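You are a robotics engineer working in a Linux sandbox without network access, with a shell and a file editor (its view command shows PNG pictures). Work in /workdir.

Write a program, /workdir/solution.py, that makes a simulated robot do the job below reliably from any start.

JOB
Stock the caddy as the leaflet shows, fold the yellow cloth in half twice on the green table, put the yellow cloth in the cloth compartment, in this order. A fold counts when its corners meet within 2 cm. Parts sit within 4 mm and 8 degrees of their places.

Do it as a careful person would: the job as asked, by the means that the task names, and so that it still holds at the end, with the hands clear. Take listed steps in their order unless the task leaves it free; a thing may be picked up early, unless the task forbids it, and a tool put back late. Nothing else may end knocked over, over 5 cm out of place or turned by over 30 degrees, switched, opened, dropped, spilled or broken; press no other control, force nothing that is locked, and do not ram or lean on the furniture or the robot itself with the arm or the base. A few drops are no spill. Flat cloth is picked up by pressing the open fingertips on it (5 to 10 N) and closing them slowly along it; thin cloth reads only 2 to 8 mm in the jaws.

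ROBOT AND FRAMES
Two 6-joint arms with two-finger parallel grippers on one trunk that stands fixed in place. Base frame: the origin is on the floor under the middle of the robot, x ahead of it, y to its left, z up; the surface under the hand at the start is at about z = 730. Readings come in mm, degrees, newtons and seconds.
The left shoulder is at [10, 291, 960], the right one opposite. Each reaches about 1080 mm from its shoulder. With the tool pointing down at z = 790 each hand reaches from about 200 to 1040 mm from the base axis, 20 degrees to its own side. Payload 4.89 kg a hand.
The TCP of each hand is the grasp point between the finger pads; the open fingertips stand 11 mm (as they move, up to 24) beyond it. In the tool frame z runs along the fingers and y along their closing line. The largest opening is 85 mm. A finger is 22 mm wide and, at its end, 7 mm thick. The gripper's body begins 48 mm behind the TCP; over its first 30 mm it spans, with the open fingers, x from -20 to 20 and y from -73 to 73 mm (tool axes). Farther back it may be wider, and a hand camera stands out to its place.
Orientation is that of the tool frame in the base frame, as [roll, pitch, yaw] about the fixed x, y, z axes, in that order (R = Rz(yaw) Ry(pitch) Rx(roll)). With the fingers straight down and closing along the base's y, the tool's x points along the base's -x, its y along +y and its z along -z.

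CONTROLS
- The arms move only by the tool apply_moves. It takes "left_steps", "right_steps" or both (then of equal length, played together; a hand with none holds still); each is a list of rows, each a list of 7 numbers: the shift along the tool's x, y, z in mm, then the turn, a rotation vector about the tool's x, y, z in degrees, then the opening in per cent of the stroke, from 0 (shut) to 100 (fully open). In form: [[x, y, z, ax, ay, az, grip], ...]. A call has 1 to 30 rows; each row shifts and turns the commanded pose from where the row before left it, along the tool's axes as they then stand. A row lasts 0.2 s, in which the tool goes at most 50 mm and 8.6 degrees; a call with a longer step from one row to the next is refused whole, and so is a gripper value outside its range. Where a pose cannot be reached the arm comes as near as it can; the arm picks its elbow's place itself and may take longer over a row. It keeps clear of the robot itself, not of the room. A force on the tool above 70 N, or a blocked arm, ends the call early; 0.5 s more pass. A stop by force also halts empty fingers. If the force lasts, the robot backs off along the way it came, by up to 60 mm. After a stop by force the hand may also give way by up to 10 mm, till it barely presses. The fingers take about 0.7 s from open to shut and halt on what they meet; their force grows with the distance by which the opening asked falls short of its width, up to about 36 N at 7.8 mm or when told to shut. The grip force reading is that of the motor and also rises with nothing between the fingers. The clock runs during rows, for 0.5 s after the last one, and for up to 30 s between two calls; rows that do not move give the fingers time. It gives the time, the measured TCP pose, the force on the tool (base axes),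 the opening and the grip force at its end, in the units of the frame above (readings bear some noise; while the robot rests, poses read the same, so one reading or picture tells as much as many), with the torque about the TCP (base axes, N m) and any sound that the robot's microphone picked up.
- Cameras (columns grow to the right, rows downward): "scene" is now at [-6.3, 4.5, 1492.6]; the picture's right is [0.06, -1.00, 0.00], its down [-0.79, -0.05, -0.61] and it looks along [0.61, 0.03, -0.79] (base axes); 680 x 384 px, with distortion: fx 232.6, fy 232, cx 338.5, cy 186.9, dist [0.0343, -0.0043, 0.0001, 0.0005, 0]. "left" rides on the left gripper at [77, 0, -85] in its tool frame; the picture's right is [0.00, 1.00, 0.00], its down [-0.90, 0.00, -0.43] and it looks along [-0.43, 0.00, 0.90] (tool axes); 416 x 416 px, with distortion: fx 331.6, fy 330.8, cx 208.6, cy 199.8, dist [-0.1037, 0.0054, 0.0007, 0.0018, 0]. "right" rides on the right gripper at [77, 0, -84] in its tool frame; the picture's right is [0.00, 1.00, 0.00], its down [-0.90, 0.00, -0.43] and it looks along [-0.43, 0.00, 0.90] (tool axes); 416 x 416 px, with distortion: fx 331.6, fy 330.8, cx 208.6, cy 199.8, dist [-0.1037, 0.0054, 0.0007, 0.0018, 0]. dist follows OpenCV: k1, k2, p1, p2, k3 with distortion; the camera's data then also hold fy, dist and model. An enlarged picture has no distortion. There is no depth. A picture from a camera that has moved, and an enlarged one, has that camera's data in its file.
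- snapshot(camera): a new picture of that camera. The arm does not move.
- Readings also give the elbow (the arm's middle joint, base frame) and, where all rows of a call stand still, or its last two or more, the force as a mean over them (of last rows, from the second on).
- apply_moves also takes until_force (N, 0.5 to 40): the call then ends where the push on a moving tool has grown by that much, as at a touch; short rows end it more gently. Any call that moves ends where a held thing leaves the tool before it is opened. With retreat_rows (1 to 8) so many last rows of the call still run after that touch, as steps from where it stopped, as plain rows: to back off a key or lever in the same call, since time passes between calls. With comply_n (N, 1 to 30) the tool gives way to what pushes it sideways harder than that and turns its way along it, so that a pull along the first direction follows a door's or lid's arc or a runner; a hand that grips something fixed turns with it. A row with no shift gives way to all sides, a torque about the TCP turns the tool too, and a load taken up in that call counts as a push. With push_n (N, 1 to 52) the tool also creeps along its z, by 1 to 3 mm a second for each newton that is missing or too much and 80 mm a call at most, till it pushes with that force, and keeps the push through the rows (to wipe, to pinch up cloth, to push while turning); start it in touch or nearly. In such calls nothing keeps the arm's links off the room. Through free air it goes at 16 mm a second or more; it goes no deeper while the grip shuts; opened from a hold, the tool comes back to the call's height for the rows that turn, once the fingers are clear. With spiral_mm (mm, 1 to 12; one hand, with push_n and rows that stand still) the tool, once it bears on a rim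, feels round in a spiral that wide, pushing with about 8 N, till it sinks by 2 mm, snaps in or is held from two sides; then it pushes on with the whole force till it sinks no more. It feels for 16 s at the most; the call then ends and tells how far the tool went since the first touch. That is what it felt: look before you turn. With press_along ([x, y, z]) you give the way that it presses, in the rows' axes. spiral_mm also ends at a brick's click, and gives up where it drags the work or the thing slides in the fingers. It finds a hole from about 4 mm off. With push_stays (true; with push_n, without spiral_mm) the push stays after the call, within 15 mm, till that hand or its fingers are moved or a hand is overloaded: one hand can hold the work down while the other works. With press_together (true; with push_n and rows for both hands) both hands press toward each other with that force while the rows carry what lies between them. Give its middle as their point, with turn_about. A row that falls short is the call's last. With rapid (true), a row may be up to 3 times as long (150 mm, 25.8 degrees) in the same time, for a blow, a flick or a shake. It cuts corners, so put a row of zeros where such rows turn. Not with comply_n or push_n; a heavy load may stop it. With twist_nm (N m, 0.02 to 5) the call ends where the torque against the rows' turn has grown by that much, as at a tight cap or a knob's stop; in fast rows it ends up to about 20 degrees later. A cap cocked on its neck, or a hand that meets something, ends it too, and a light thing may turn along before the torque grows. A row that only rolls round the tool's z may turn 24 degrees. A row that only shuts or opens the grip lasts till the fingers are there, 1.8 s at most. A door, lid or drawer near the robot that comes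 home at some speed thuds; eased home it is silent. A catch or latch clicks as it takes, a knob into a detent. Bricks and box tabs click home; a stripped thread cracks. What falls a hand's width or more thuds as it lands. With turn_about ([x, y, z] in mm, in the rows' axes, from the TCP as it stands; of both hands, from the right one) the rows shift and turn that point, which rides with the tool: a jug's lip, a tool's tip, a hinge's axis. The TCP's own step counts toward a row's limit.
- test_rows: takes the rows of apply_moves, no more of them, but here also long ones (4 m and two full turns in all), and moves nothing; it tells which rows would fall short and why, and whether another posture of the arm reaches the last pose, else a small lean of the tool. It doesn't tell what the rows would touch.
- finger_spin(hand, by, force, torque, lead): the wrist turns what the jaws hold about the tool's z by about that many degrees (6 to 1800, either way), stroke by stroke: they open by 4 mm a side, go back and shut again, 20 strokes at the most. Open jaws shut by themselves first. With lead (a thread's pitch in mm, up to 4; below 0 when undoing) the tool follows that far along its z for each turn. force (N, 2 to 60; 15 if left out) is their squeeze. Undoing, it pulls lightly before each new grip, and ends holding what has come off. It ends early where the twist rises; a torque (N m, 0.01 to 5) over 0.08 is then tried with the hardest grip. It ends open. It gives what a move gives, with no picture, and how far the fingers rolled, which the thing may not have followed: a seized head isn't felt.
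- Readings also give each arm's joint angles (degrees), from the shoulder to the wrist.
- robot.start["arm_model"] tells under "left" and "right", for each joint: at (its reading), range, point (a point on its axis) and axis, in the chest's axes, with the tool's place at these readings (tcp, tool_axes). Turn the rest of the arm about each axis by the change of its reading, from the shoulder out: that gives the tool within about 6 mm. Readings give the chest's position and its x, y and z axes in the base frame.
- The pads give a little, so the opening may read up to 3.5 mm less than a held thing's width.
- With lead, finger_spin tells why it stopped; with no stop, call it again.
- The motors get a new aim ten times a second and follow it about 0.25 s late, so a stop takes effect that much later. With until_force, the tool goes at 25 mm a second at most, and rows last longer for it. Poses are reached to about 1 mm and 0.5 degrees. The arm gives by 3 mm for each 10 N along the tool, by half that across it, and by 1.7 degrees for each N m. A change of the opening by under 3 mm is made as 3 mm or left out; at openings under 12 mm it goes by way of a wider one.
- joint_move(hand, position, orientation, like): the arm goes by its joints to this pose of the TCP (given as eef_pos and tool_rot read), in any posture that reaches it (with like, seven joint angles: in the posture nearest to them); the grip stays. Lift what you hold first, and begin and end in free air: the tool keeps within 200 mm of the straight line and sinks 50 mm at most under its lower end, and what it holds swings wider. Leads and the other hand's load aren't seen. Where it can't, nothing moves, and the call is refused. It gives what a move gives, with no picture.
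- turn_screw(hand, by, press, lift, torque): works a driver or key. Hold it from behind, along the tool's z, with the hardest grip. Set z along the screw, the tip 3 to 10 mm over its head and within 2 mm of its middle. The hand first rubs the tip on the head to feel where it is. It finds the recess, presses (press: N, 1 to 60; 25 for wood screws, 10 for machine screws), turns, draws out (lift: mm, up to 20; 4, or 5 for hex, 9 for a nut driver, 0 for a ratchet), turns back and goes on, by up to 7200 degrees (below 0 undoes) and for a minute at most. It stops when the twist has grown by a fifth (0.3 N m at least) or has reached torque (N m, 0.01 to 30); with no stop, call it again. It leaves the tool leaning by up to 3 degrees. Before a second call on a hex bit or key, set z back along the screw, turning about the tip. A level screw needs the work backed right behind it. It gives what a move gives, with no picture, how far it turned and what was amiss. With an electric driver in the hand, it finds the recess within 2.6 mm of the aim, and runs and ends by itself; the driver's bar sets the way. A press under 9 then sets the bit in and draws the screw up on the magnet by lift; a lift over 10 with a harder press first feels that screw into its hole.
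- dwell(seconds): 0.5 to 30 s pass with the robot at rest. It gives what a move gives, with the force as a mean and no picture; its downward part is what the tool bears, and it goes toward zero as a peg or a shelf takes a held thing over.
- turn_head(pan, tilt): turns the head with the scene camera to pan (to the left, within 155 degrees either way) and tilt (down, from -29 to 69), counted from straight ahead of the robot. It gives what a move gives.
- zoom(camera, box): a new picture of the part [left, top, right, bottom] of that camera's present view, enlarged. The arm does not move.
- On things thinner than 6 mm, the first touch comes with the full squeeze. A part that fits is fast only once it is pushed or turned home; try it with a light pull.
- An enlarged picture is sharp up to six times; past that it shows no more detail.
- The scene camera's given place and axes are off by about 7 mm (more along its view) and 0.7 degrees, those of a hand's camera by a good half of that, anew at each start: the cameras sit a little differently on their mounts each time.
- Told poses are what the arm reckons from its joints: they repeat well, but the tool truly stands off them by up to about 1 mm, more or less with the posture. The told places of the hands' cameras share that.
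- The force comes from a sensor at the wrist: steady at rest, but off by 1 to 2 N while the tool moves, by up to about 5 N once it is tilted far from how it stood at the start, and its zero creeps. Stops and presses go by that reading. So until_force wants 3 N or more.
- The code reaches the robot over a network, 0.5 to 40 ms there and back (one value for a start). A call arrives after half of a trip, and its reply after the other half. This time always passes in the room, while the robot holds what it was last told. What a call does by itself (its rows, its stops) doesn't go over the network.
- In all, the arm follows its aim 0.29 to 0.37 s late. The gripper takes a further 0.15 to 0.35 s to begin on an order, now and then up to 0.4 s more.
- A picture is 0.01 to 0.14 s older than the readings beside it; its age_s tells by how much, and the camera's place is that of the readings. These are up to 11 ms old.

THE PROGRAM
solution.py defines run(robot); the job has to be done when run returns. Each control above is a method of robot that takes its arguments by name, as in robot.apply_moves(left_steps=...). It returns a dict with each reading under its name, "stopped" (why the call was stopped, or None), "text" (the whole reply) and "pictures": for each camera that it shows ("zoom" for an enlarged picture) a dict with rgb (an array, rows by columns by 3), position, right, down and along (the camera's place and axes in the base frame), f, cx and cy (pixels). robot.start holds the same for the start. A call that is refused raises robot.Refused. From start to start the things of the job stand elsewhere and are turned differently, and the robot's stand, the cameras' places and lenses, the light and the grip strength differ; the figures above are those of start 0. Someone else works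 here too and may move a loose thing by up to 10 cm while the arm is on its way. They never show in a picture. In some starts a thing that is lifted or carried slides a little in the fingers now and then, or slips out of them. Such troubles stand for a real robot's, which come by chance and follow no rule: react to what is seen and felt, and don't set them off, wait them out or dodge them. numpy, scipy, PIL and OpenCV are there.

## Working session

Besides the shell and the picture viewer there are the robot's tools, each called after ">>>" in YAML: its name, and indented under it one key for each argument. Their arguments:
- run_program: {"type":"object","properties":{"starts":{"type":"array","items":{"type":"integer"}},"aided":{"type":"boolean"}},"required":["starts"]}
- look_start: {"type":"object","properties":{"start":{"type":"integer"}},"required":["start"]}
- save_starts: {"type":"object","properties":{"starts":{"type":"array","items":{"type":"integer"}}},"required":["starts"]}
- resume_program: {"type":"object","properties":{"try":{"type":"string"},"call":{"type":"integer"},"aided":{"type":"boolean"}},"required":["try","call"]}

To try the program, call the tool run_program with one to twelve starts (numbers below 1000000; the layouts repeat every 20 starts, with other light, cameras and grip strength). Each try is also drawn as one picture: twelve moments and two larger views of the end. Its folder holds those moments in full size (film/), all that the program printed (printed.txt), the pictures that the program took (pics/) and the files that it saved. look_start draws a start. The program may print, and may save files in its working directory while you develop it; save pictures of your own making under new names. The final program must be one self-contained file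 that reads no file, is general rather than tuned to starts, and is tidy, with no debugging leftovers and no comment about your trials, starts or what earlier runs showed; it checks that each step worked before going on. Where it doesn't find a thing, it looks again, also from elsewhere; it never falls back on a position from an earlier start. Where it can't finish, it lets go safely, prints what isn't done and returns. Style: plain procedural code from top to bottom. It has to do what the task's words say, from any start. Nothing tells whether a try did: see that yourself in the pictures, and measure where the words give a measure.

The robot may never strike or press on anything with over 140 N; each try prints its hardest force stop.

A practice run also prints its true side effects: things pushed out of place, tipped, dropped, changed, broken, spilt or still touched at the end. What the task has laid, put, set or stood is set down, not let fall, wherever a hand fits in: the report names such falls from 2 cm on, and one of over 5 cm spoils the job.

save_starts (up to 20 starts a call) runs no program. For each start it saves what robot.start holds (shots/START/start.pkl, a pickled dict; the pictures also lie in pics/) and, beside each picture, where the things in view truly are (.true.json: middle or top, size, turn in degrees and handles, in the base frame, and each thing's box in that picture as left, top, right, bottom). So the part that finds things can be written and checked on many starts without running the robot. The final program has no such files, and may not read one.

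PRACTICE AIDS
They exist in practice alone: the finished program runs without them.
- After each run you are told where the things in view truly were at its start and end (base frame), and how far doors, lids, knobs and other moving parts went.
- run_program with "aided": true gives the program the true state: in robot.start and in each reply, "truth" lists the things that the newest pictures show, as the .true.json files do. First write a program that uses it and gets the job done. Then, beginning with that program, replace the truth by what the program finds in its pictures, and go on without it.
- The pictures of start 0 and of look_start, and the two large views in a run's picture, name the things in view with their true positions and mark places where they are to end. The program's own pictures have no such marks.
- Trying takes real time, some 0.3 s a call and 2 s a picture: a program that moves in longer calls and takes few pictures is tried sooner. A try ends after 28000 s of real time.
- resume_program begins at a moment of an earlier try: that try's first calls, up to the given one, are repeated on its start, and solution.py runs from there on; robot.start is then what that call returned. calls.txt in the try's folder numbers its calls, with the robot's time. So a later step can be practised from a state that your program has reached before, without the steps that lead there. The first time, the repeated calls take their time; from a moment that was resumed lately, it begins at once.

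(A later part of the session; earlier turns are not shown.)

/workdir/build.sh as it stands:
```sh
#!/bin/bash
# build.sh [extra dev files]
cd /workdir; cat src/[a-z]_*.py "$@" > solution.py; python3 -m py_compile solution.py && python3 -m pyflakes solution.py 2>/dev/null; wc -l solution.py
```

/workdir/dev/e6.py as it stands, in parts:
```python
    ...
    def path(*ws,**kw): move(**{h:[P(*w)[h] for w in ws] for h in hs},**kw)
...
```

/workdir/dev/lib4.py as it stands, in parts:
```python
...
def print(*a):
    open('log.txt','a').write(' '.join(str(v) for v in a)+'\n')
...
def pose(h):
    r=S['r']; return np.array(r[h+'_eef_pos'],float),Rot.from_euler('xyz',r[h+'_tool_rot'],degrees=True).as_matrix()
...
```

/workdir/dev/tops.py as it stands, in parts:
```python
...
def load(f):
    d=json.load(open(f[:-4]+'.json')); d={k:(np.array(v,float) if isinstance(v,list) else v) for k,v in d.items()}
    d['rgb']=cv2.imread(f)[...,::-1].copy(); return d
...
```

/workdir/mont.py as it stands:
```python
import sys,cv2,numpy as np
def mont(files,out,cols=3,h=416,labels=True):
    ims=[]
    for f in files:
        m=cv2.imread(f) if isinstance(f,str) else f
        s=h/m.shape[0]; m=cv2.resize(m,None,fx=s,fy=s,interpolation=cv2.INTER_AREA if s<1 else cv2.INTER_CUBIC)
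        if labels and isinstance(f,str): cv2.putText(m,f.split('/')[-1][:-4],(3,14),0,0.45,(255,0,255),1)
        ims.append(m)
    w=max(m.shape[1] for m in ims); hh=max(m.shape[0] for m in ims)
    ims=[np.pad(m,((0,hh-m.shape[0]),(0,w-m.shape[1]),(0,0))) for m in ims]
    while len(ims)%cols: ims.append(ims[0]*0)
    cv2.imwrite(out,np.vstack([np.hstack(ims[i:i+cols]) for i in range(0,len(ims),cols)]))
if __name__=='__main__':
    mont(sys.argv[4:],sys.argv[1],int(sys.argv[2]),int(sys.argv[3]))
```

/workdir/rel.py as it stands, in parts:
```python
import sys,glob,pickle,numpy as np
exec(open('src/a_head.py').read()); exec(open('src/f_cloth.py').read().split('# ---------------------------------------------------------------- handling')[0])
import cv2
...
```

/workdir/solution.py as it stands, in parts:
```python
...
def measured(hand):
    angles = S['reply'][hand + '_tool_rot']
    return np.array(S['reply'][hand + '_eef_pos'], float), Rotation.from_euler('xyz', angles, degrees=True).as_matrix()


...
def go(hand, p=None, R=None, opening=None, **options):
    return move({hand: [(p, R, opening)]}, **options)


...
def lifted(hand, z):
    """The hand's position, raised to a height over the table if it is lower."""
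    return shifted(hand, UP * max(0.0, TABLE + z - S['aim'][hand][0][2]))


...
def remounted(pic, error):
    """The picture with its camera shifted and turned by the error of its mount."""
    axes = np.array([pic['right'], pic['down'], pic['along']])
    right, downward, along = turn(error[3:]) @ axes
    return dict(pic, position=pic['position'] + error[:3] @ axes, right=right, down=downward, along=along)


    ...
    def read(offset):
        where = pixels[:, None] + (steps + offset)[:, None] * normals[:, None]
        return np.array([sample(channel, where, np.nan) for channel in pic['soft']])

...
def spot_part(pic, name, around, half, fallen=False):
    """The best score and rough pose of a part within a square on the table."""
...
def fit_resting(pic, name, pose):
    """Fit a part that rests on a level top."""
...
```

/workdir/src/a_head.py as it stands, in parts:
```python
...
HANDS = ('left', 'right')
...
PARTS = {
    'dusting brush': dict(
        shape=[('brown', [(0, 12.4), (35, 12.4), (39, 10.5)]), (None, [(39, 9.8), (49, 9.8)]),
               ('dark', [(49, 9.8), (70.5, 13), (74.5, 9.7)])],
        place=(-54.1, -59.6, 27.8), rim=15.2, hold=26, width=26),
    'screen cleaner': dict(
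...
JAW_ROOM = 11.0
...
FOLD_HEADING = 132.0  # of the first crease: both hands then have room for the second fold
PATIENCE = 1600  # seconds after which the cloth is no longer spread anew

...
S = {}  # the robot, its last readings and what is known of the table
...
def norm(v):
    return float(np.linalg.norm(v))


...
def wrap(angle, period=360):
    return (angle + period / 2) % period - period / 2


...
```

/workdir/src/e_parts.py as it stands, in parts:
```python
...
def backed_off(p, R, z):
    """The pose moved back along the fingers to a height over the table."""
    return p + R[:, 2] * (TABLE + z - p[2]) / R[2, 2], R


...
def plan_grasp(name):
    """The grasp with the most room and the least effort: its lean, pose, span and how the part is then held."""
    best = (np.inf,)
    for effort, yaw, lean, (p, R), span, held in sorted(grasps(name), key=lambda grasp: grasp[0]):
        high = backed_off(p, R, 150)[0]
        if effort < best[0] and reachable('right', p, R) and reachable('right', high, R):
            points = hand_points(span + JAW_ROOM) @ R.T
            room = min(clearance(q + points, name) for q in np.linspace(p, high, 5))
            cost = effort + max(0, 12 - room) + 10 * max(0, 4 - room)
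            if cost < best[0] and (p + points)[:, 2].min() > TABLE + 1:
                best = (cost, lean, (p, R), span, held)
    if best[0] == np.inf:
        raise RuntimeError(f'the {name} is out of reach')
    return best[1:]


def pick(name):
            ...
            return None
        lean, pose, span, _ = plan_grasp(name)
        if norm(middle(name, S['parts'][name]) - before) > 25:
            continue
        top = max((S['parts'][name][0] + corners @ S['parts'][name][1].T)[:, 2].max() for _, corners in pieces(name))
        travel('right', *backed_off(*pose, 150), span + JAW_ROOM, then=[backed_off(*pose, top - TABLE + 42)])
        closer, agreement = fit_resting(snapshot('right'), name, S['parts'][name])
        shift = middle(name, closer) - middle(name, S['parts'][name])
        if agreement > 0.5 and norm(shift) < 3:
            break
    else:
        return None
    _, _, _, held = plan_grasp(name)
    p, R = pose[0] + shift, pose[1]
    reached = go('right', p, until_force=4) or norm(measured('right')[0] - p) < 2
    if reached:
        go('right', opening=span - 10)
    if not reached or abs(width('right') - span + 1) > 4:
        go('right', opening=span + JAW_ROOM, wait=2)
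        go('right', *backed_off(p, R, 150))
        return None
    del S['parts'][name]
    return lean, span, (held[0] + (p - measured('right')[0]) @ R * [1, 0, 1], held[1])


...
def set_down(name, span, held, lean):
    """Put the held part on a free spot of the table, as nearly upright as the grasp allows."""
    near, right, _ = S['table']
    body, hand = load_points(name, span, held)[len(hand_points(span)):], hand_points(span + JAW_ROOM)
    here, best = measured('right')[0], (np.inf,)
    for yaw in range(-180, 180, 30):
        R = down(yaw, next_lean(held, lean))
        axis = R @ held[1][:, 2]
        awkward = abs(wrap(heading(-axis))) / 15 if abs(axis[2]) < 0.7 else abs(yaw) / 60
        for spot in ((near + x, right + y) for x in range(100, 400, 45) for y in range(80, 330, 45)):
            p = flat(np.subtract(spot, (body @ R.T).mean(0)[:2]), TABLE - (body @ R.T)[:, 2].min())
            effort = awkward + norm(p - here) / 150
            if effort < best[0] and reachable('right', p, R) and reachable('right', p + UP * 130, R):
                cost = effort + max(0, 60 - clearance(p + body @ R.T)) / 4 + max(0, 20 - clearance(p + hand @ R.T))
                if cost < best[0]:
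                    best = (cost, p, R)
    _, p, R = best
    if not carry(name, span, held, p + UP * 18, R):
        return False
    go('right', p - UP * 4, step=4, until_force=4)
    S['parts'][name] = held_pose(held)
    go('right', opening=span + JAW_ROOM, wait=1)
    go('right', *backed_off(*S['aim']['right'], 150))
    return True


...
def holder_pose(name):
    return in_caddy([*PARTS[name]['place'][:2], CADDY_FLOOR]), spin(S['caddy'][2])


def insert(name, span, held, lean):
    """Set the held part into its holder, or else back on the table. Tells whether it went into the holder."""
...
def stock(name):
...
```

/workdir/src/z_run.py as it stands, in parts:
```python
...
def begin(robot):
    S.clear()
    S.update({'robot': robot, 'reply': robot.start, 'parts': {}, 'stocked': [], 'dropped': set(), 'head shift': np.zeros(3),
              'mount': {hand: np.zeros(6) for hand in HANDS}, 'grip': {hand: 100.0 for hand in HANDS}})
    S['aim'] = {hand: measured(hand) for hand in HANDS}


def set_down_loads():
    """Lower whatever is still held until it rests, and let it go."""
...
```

```bash
cd /workdir; P=runs/079_start212/pics; python3 mont.py /tmp/a.png 4 330 $P/137_right.png $P/140_right.png $P/142_right.png $P/151_right.png $P/153_right.png $P/158_right.png $P/165_right.png $P/167_right.png $P/169_right.png $P/171_right.png $P/174_right.png $P/176_right.png; P=runs/079_start216/pics; python3 mont.py /tmp/b.png 4 330 $P/060_right.png $P/062_right.png $P/065_right.png $P/071_right.png $P/074_right.png $P/076_right.png $P/082_right.png $P/085_right.png $P/087_right.png $P/094_right.png $P/096_right.png $P/098_right.png; python3 - <<'EOF'
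import numpy as np, itertools
E={213:[[887,78,751],[885,81,748],[889,79,739],[888,70,737]],214:[[794,-117,744],[794,-118,737],[788,-111,741],[793,-123,737]],215:[[691,82,747],[673,64,736],[688,83,737],[687,84,740]],217:[[896,80,747],[892,72,737],[890,80,737],[890,85,740]],218:[[891,23,748],[889,29,742],[886,31,742],[885,22,740]],219:[[834,-83,745],[828,-81,756],[833,-86,741],[830,-77,743]],221:[[792,-22,746],[793,-29,753],[790,-26,737],[789,-27,743]]}
for k,v in E.items(): print(k, round(max(np.linalg.norm(np.subtract(a,b)) for a,b in itertools.combinations(v,2)),1))
EOF
grep -n "def spot_part" -A48 src/d_find.py; grep -n "def fit_resting" -A28 src/d_find.py
```

```text
213 16.2
214 13.6
215 27.7
217 13.5
218 11.2
219 16.6
221 16.6
216:def spot_part(pic, name, around, half, fallen=False):
217-    """The best score and rough pose of a part within a square on the table."""
218-    cell = min(half, norm(around - pic['position']) / 12)
219-    cells = around + grid(cell * np.ceil(half / cell - 1), 2 * cell)
220-    shifts = grid(cell, 3)
221-    colour = PARTS[name]['shape'][0][0]
222-    best = (0.0, (around, np.eye(3)))
223-    for centre in cells:
224-        free = on_free_table(centre + shifts)
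225-        if (sweep(pic, coloured(pic, colour), np.array([centre + UP * 15]), shifts) * free).max() < 0.4:
226-            continue
227-        for foot, axes in rests(name, fallen):
228-            scores = likeness(pic, name, (centre + foot, axes), shifts) * free
229-            if scores.max() > best[0]:
230-                best = (scores.max(), (centre + foot + shifts[scores.argmax()], axes))
231-    return best
232-
233-
234-def fit_state(pic, name, posed, state, spread):
235-    """Fit the numbers from which posed() makes a part's pose to the picture's edges. Gives the pose, the share
236-    of the outline that agrees with it, and the numbers."""
237-    state, first = np.array(state, float), np.array(state, float)
238-    scale = pic['f'] / norm(middle(name, posed(state)) - pic['position'])
239-    for span in (3.0, 2.0, 1.2):
240-        outlines = silhouette(pic, name, posed(state), 50)
241-        points, normals = (np.vstack([outline[k] for outline in outlines]) for k in (2, 3))
242-
243-        def pixels(x):
244-            foot, axes = posed(x)
245-            return project(pic, foot + points @ axes.T)
246-
247-        found, strength = trace(pic, pixels(state), normals, max(span * scale, 1.5))
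248-        weights = np.minimum(strength / 1.5, 1) / scale
249-
250-        def errors(x):
251-            return np.r_[((pixels(x) - found) * normals).sum(1) * weights, 0.3 * (x - first) / spread]
252-
253-        state = least_squares(errors, state, loss='cauchy', f_scale=0.4, max_nfev=15).x
254-    agree = (abs(((pixels(state) - found) * normals).sum(1)) < 0.8 * scale) & (strength > 0.5)
255-    return posed(state), agree.mean(), state
256-
257-
258-def fit_resting(pic, name, pose):
259-    """Fit a part that rests on a level top."""
260-    centre = middle(name, pose)
261-
262-    def posed(x):
263-        return centre + flat(x) + spin(x[2]) @ (pose[0] - centre), spin(x[2]) @ pose[1]
264-
258:def fit_resting(pic, name, pose):
259-    """Fit a part that rests on a level top."""
260-    centre = middle(name, pose)
261-
262-    def posed(x):
263-        return centre + flat(x) + spin(x[2]) @ (pose[0] - centre), spin(x[2]) @ pose[1]
264-
265-    return fit_state(pic, name, posed, (0, 0, 0), (3, 3, 10))[:2]
266-
```

View /tmp/a.png

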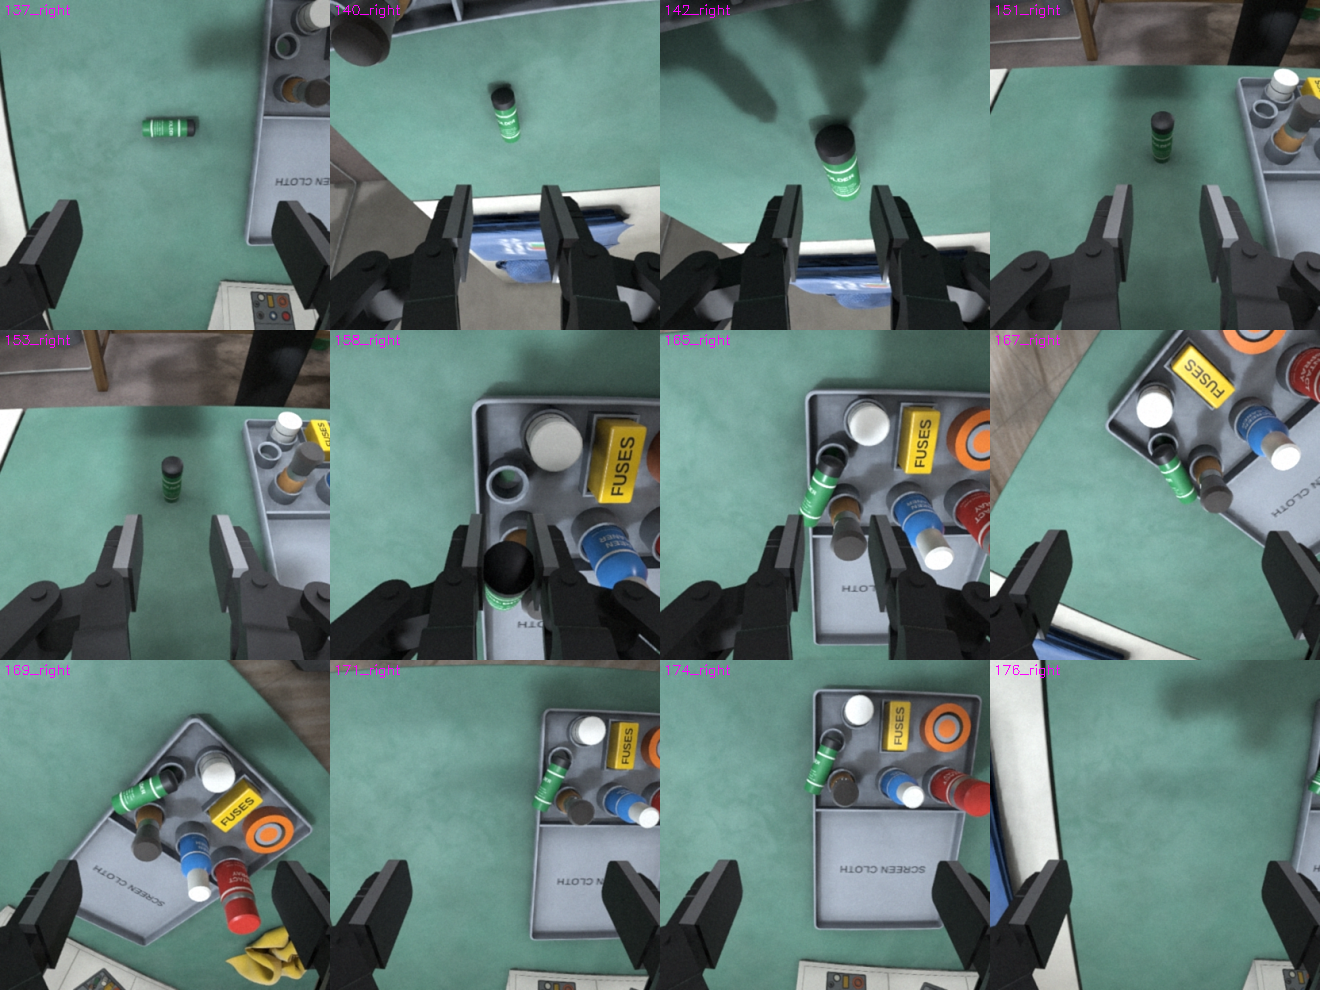

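View /tmp/b.png

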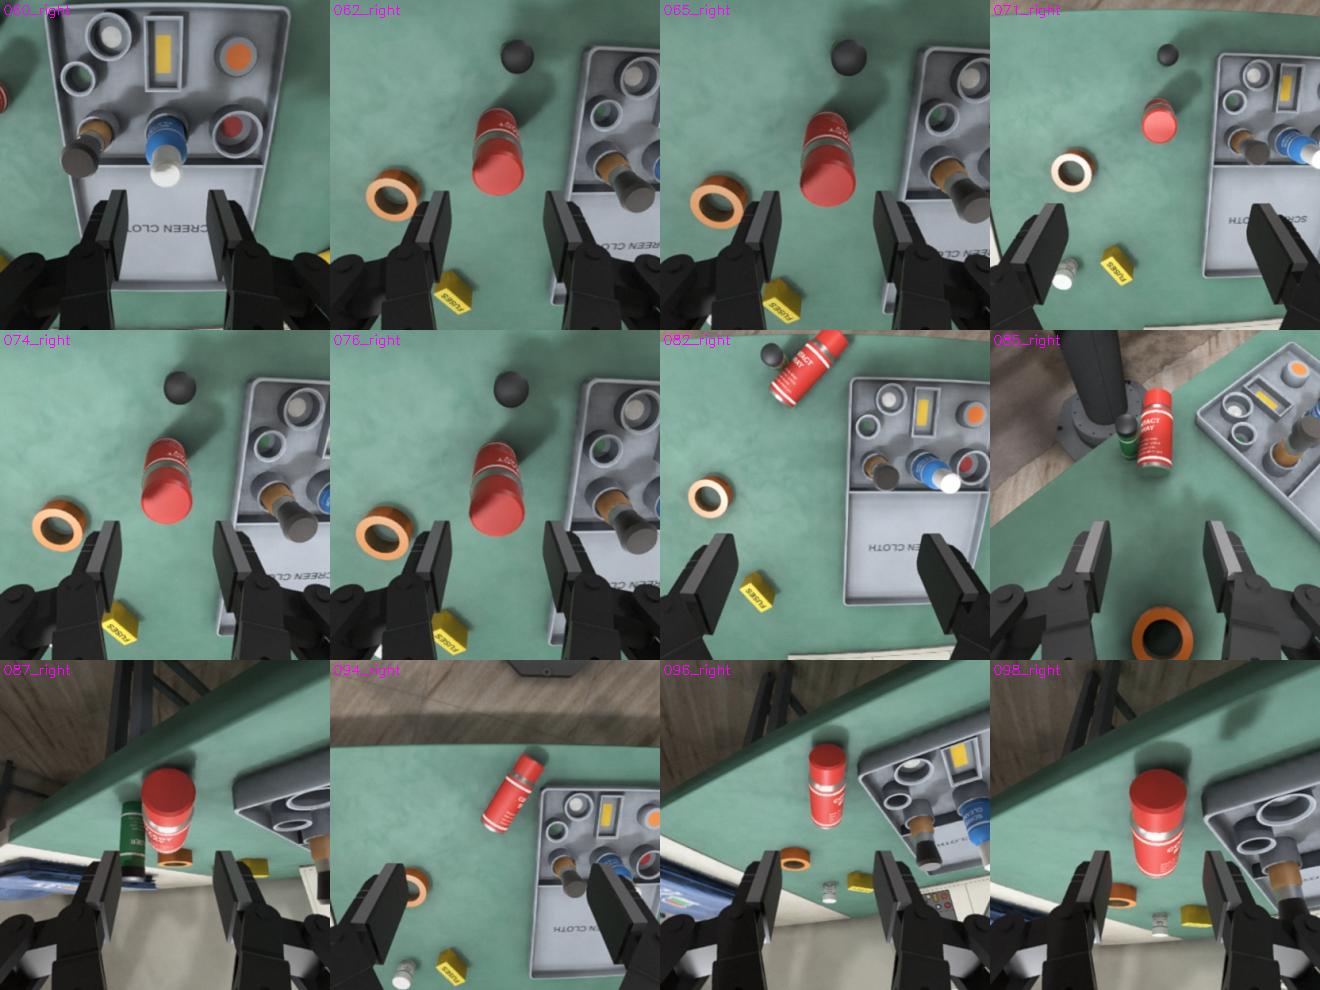

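```bash
cd /workdir; for n in 140 142 151 153 158; do python3 -c "
import json;d=json.load(open('runs/079_start212/pics/${n}_right.json'));print($n,{k:d[k] for k in d if k in('position','along','right','down')})"; done; sed -n 100,260p src/b_move.py
```

```text
140 {'position': [676.7, -141.2, 911.5], 'right': [0.9864, -0.1639, -0.0042], 'down': [-0.0848, -0.5315, 0.8429], 'along': [-0.1404, -0.8311, -0.5381]}
142 {'position': [667.0, -194.4, 823.7], 'right': [0.9875, -0.1579, -0.0003], 'down': [-0.085, -0.5324, 0.8422], 'along': [-0.1332, -0.8316, -0.5392]}
151 {'position': [753.1, -325.9, 977.1], 'right': [0.0001, 1.0, -0.0018], 'down': [0.8479, -0.001, -0.5301], 'along': [-0.5301, -0.0014, -0.8479]}
153 {'position': [750.5, -326.3, 998.0], 'right': [-0.0, 1.0, -0.0016], 'down': [0.8524, -0.0008, -0.5228], 'along': [-0.5228, -0.0014, -0.8524]}
158 {'position': [474.5, -211.3, 916.5], 'right': [0.0101, 0.9999, -0.0024], 'down': [0.903, -0.0081, 0.4296], 'along': [0.4295, -0.0066, -0.903]}
def force(hand):
    return np.array(S['reply'][hand + '_ft_force'], float)


def torque(hand):
    return np.array(S['reply'][hand + '_ft_torque'], float)


def measured(hand):
    angles = S['reply'][hand + '_tool_rot']
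    return np.array(S['reply'][hand + '_eef_pos'], float), Rotation.from_euler('xyz', angles, degrees=True).as_matrix()


def move(ways, step=45, wait=0, **options):
    """Move hands together along straight lines. ways gives each hand's stations (position, rotation, opening),
    where None or nothing keeps a value. Tells whether the move ran to its end."""
    aims = {hand: S['aim'][hand] for hand in ways}
    rows = {hand: [] for hand in ways}
    for stations in zip(*ways.values()):
        legs, count = {}, 1
        for hand, station in zip(ways, stations):
            p, R, opening = (*station, None, None)[:3]
            p0, R0 = aims[hand]
            aims[hand] = (p0 if p is None else np.array(p, float), R0 if R is None else R)
            if opening is not None:
                S['grip'][hand] = float(np.clip(opening / 0.85, 0, 100))
            legs[hand] = (R0, aims[hand][0] - p0, Rotation.from_matrix(R0.T @ aims[hand][1]).as_rotvec(degrees=True))
            count = max(count, int(np.ceil(norm(legs[hand][1]) / step)), int(np.ceil(norm(legs[hand][2]) / 8)))
        for hand, (R0, shift, rotation) in legs.items():
            rows[hand] += [[*(shift @ R0 @ turn(rotation * i / count) / count).tolist(), *(rotation / count).tolist(),
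                            S['grip'][hand]] for i in range(count)]
    for hand in ways:
        rows[hand] += [[0, 0, 0, 0, 0, 0, S['grip'][hand]]] * wait
    for first in range(0, len(rows[hand]), 30):
        steps = {hand + '_steps': rows[hand][first:first + 30] for hand in ways}
        if call('apply_moves', **steps, **options)['stopped']:
            break
    misses = {hand: norm(measured(hand)[0] - aims[hand][0]) for hand in ways}
    for hand in ways:
        exact = not S['reply']['stopped'] and 'push_n' not in options and misses[hand] < 8
        S['aim'][hand] = aims[hand] if exact else measured(hand)
    return not S['reply']['stopped'] and max(misses.values()) < 25


def go(hand, p=None, R=None, opening=None, **options):
    return move({hand: [(p, R, opening)]}, **options)


def shifted(hand, shift):
    return S['aim'][hand][0] + shift


def lifted(hand, z):
    """The hand's position, raised to a height over the table if it is lower."""
    return shifted(hand, UP * max(0.0, TABLE + z - S['aim'][hand][0][2]))


def route(hand, start, goal):
    """Stations from one pose to another that turn the last joint through its middle, not against its stop."""
    first, last = (stretch_and_roll(hand, *pose)[1] for pose in (start, goal))
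    if abs(last - first) < 140:
        return [goal]
    return [((start[0] + goal[0]) / 2, goal[1] @ spin(SIDE[hand] * (last - first) / 2)), goal]


def along_route(stations):
    """Poses on the way through the stations."""
    for (p0, R0), (p1, R1) in zip(stations, stations[1:]):
        rotation = Rotation.from_matrix(R0.T @ R1).as_rotvec(degrees=True)
        for share in np.linspace(0, 1, int(norm(p1 - p0) / 25 + norm(rotation) / 20) + 2):
            yield p0 + share * (p1 - p0), R0 @ turn(share * rotation)


def ways_apart(ways):
    """Whether both arms have room beside each other as they go through their stations together."""
    for share in np.arange(0.25, len(ways['left']), 0.25):
        lines = []
        for hand in HANDS:
            (p0, R0), (p1, R1) = (station[:2] for station in ([S['aim'][hand]] + ways[hand])[int(share):int(share) + 2])
            rotation = Rotation.from_matrix(R0.T @ R1).as_rotvec(degrees=True)
            lines.append(arm_line(hand, p0 + share % 1 * (p1 - p0), R0 @ turn(share % 1 * rotation)))
        if not lines_apart(*lines):
            return False
    return True


def travel(hand, p, R, opening=None, then=()):
    """Take an empty hand to a pose over the things on the table, and on through further stations."""
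    points = hand_points(85)
    for z in (150, 220, 290, 360):
        first = (lifted(hand, z), S['aim'][hand][1])
        stations = [first] + route(hand, first, (p + UP * max(0, TABLE + z - p[2]), R))
        if 'leaflet' not in S or min(clearance(q + points @ A.T) for q, A in along_route(stations)) > 8:
            break
    stations = [first] + [(q, A, opening) for q, A in stations[1:] + [(p, R)]]
    return move({hand: stations + list(then)}, wait=1)


def park(hand):
    travel(hand, np.array(PARKED[hand], float), down())


def view(point, R, distance):
    """The pose from which a hand's camera sees a point a little above the picture's middle."""
    return point - R @ (CAMERA + distance * np.array([-0.27, 0, 0.963])), R


def snapshot(hand):
    return remounted(call('snapshot', camera=hand)['pictures'][hand], S['mount'][hand])


def head_picture(point=None, size=0):
    """The head's whole picture, or an enlarged one that spans about this size around a point."""
    if point is None:
        pic = S['wide'] = call('snapshot', camera='scene')['pictures']['scene']
    else:
        wide = S['wide']
        u, v = project(wide, point - S['head shift'])
        half = size / 2 * wide['f'] / ((point - wide['position']) @ wide['along'])
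        box = np.clip([u - 1.77 * half, v - half, u + 1.77 * half, v + half], 0, wide['rgb'].shape[1::-1] * 2)
        pic = call('zoom', camera='scene', box=[int(edge) for edge in box])['pictures']['zoom']
    return dict(pic, position=pic['position'] + S['head shift'])
```

```bash
cd /workdir; python3 - <<'EOF'
p='src/e_parts.py'; s=open(p).read()
def rep(a,b):
    global s
    assert s.count(a)==1,a
    s=s.replace(a,b)
rep("""    go('right', opening=span + JAW_ROOM, wait=1)
    go('right', *backed_off(*S['aim']['right'], 150))
""","""    go('right', opening=span + JAW_ROOM, wait=1)
    go('right', lifted('right', 150))
""")
rep("        if agreement > 0.5 and norm(shift) < 3:\n","        if agreement > 0.5 and norm(shift) < 3 and np.allclose(measured('right')[1], pose[1], atol=0.1):\n")
rep("""        go('right', opening=span - 10)
    if not""","""        go('right', opening=span - 10)
    else:
        S['blocked'][name].append(R)
    if not""")
rep("""            cost = effort + max(0, 12 - room) + 10 * max(0, 4 - room)
""","""            failures = sum(np.allclose(R, other, atol=0.1) for other in S['blocked'][name])
            cost = effort + max(0, 12 - room) + 10 * max(0, 4 - room) + 20 * failures
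""")
rep('''"""The grasp with the most room and the least effort: its lean, pose, span and how the part is then held."""''',
    '''"""The grasp with the most room and the least effort, if possible one whose way down hasn't been blocked before:
    its lean, pose, span and how the part is then held."""''')
open(p,'w').write(s)
p='src/z_run.py'; s=open(p).read()
rep("""    S['aim'] = {hand: measured(hand) for hand in HANDS}


def set""","""    S['blocked'] = {name: [] for name in PARTS}
    S['aim'] = {hand: measured(hand) for hand in HANDS}


def set""")
open(p,'w').write(s)
p='src/a_head.py'; s=open(p).read()
rep("PATIENCE = 1600 ","PATIENCE = 5000 ")
open(p,'w').write(s)
EOF
./build.sh; cp solution.py bak/solution_final.py
cat > /tmp/surv.py <<'EOF'
import sys,json,glob,cv2,numpy as np,pickle
sys.path.insert(0,'/workdir'); import solution as m
def load(f):
    d=json.load(open(f[:-4]+'.json')); d={k:(np.array(v) if isinstance(v,list) else v) for k,v in d.items()}
    d['rgb']=cv2.imread(f)[...,::-1].copy(); return d
def survey(st):
    files=[f for f in sorted(glob.glob(f'/workdir/runs/079_start{st}/pics/*.png')) if '/000_' not in f]
    it=iter(files)
    def call(c,**a):
        f=next(it); return {'pictures':{f[:-4].split('_')[-1]:load(f)}}
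    m.call=call; m.move=lambda *a,**k:True; m.park=lambda h:None
    class R: start=pickle.load(open('/workdir/shots/0/start.pkl','rb'))
    m.begin(R); m.survey()
    return {k:m.S[k] for k in ('mount','caddy','table','leaflet','head shift')}
d=survey(212); print(d)
open('/tmp/wrap.py','w').write('''

def run(robot):
    from numpy import array
    begin(robot)
    S.update(%r)
    S['stocked'] = list(PARTS)[:6]
    S['parts'] = {n: holder_pose(n) for n in S['stocked']}
    S['dropped'] = {'solder dispenser'}
    inner = globals()['call']
    def logged(control, **a):
        if S['reply']['time'] > 275:
            raise RuntimeError('time')
        r = inner(control, **a)
        if r.get('stopped'): print(r['time'], r['stopped'])
        return r
    globals()['call'] = logged
    try:
        stock('solder dispenser')
        print('stocked')
    except RuntimeError as e:
        print(e)
''' % (d,))
survey(216)
pic=m.remounted(load('/workdir/runs/079_start216/pics/094_right.png'),m.S['mount']['right'])
n='contact spray can'; m.S['parts'].pop('solder dispenser',None)
for k in list(m.PARTS)[:2]: m.S['parts'][k]=m.holder_pose(k)
m.S['parts'][n]=m.fit_resting(pic,n,m.spot_part(pic,n,np.array([510,-170,730.]),100,True)[1])[0]
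for i in range(4):
    lean,(p,R),span,held=m.plan_grasp(n); print(lean,p.round(),R[:,2].round(2)); m.S['blocked'][n].append(R)
EOF
timeout 60 python3 /tmp/surv.py && ./build.sh /tmp/wrap.py
```

```text
1884 solution.py
{'mount': {'left': array([-1.10098676, -0.39266905, -8.26493296, -0.15537487, -0.49372797,
       -0.29438496]), 'right': array([-4.42144807,  2.25686282,  7.41021734,  0.35239985,  0.4002147 ,
        0.02681939])}, 'caddy': array([ 6.53313028e+02, -1.40701589e+02, -1.77914860e-01]), 'table': (np.float64(456.3130279872678), np.float64(-540.7015891667336), np.float64(587.2984108332664)), 'leaflet': (array([905.31302799, -52.70158917, 730.        ]), np.float64(-7.5)), 'head shift': array([ 6.91149128, -0.66789552,  0.        ])}
32 [ 490. -159.  758.] [ 0.45 -0.27 -0.85]
-55 [ 505. -168.  755.] [-0.7   0.42 -0.57]
45 [ 488. -158.  757.] [ 0.61 -0.36 -0.71]
-45 [ 504. -167.  757.] [-0.61  0.36 -0.71]
1908 solution.py
```

>>> resume_program:
  try: "079_start212"
  call: 113
  aided: false

```text
start 212: the program ran to its end; ended at 220 s after 26 calls; force stops 0; side effects: none; picture: runs/080_start212/film.png
truly, at the start (base frame, mm): contact spray can middle [753.0, -329.0, 778.0], turned -71.0 degrees; screen cleaner middle [829.0, -299.0, 775.0], turned -107.0 degrees; dusting brush middle [605.0, -415.0, 768.0], turned 2.0 degrees; solder dispenser middle [648.0, -373.0, 761.0], turned -12.0 degrees; heat paste middle [603.0, -357.0, 749.0], turned -176.0 degrees; orange tape roll middle [692.0, -441.0, 739.0], turned 177.0 degrees; fuse pack middle [524.0, -304.0, 745.0], turned 152.0 degrees; yellow cloth middle [686.0, 162.0, 749.0], its own corners [[591.0, 151.0, 736.0], [641.0, 138.0, 731.0], [781.0, 122.0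, 731.0], [643.0, 231.0, 731.0]], 24% lying open; green table top [798.0, 27.0, 730.0], turned -90.0 degrees; cloth compartment top [719.0, -140.0, 736.0], turned -90.0 degrees; grey caddy middle [653.0, -140.0, 744.0], turned -90.0 degrees
truly, at the end (base frame, mm): contact spray can middle [598.0, -80.0, 784.0], turned -76.0 degrees; screen cleaner middle [598.0, -140.0, 781.0], turned -107.0 degrees; dusting brush middle [600.0, -200.0, 774.0], turned 2.0 degrees; solder dispenser middle [552.0, -211.0, 767.0], turned 78.0 degrees; heat paste middle [521.0, -185.0, 755.0], turned -176.0 degrees; orange tape roll middle [535.0, -85.0, 745.0], turned 177.0 degrees; fuse pack middle [536.0, -142.0, 751.0], turned 90.0 degrees; yellow cloth middle [686.0, 162.0, 749.0], its own corners [[591.0, 151.0, 736.0], [641.0, 138.0, 731.0], [781.0, 122.0, 731.0], [643.0, 231.0, 731.0]], 24% lying open; green table top [798.0, 27.0, 730.0], turned -90.0 degrees; cloth compartment top [719.0, -140.0, 736.0], turned -90.0 degrees; grey caddy middle [653.0, -140.0, 744.0], turned -90.0 degrees; red drive module middle [508.0, 670.0, 741.0], turned -90.0 degrees; green drive module middle [553.0, 670.0, 741.0], turned -90.0 degrees; blue drive module middle [598.0, 670.0, 741.0], turned -90.0 degrees; neck board middle [543.0, 760.0, 742.0], turned -110.0 degrees
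198.0 stopped in row 6 (right hand): the force on the tool changed by as much as was asked; the commanded pose now lies on the row's line, as far along as the tool got
217.1 stopped in row 9 (right hand): the force on the tool changed by as much as was asked; the commanded pose now lies on the row's line, as far along as the tool got
stocked
```

```bash
cd /workdir; ./build.sh; cmp solution.py bak/solution_final.py && echo clean
```

```text
1884 solution.py
clean
```

```bash
cd /workdir; python3 - <<'EOF'
import ast,re,builtins,sys,dis,types
src=open('/workdir/solution.py').read()
names=[n.name for n in ast.parse(src).body if isinstance(n,ast.FunctionDef)]
print('dups',[n for n in set(names) if names.count(n)>1], 'unused',[n for n in names if len(re.findall(r'\b'+n+r'\b',src))<2])
sys.path.insert(0,'/workdir'); import solution as m
def walk(c):
    for i in dis.get_instructions(c):
        if i.opname=='LOAD_GLOBAL' and not hasattr(m,i.argval) and not hasattr(builtins,i.argval): print('undefined',c.co_name,i.argval)
    for k in c.co_consts:
        if isinstance(k,types.CodeType): walk(k)
walk(compile(src,'s','exec'))
EOF
diff bak/solution_079.py solution.py; tail -16 solution.py
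```

```text
dups [] unused ['run']
57c57
< PATIENCE = 1600  # seconds after which the cloth is no longer spread anew
---
> PATIENCE = 5000  # seconds after which the cloth is no longer spread anew
857c857,858
<     """The grasp with the most room and the least effort: its lean, pose, span and how the part is then held."""
---
>     """The grasp with the most room and the least effort, if possible one whose way down hasn't been blocked before:
>     its lean, pose, span and how the part is then held."""
864c865,866
<             cost = effort + max(0, 12 - room) + 10 * max(0, 4 - room)
---
>             failures = sum(np.allclose(R, other, atol=0.1) for other in S['blocked'][name])
>             cost = effort + max(0, 12 - room) + 10 * max(0, 4 - room) + 20 * failures
887c889
<         if agreement > 0.5 and norm(shift) < 3:
---
>         if agreement > 0.5 and norm(shift) < 3 and np.allclose(measured('right')[1], pose[1], atol=0.1):
895a898,899
>     else:
>         S['blocked'][name].append(R)
947c951
<     go('right', *backed_off(*S['aim']['right'], 150))
---
>     go('right', lifted('right', 150))
1853a1858
>     S['blocked'] = {name: [] for name in PARTS}


def run(robot):
    begin(robot)
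    try:
        survey()
        for name in PARTS:
            stock(name)
        fold_and_stow()
        print('Done: the caddy is stocked, and the yellow cloth lies folded twice in its compartment.')
    except (RuntimeError, ValueError, robot.Refused) as trouble:
        set_down_loads()
        undone = [f'the {name} into its holder' for name in loose_parts()] + ['the yellow cloth folded and into its compartment']
        print(f'Stopped, because {trouble}. Not done: {"; ".join(undone)}.')
    for hand in HANDS:
        park(hand)
```

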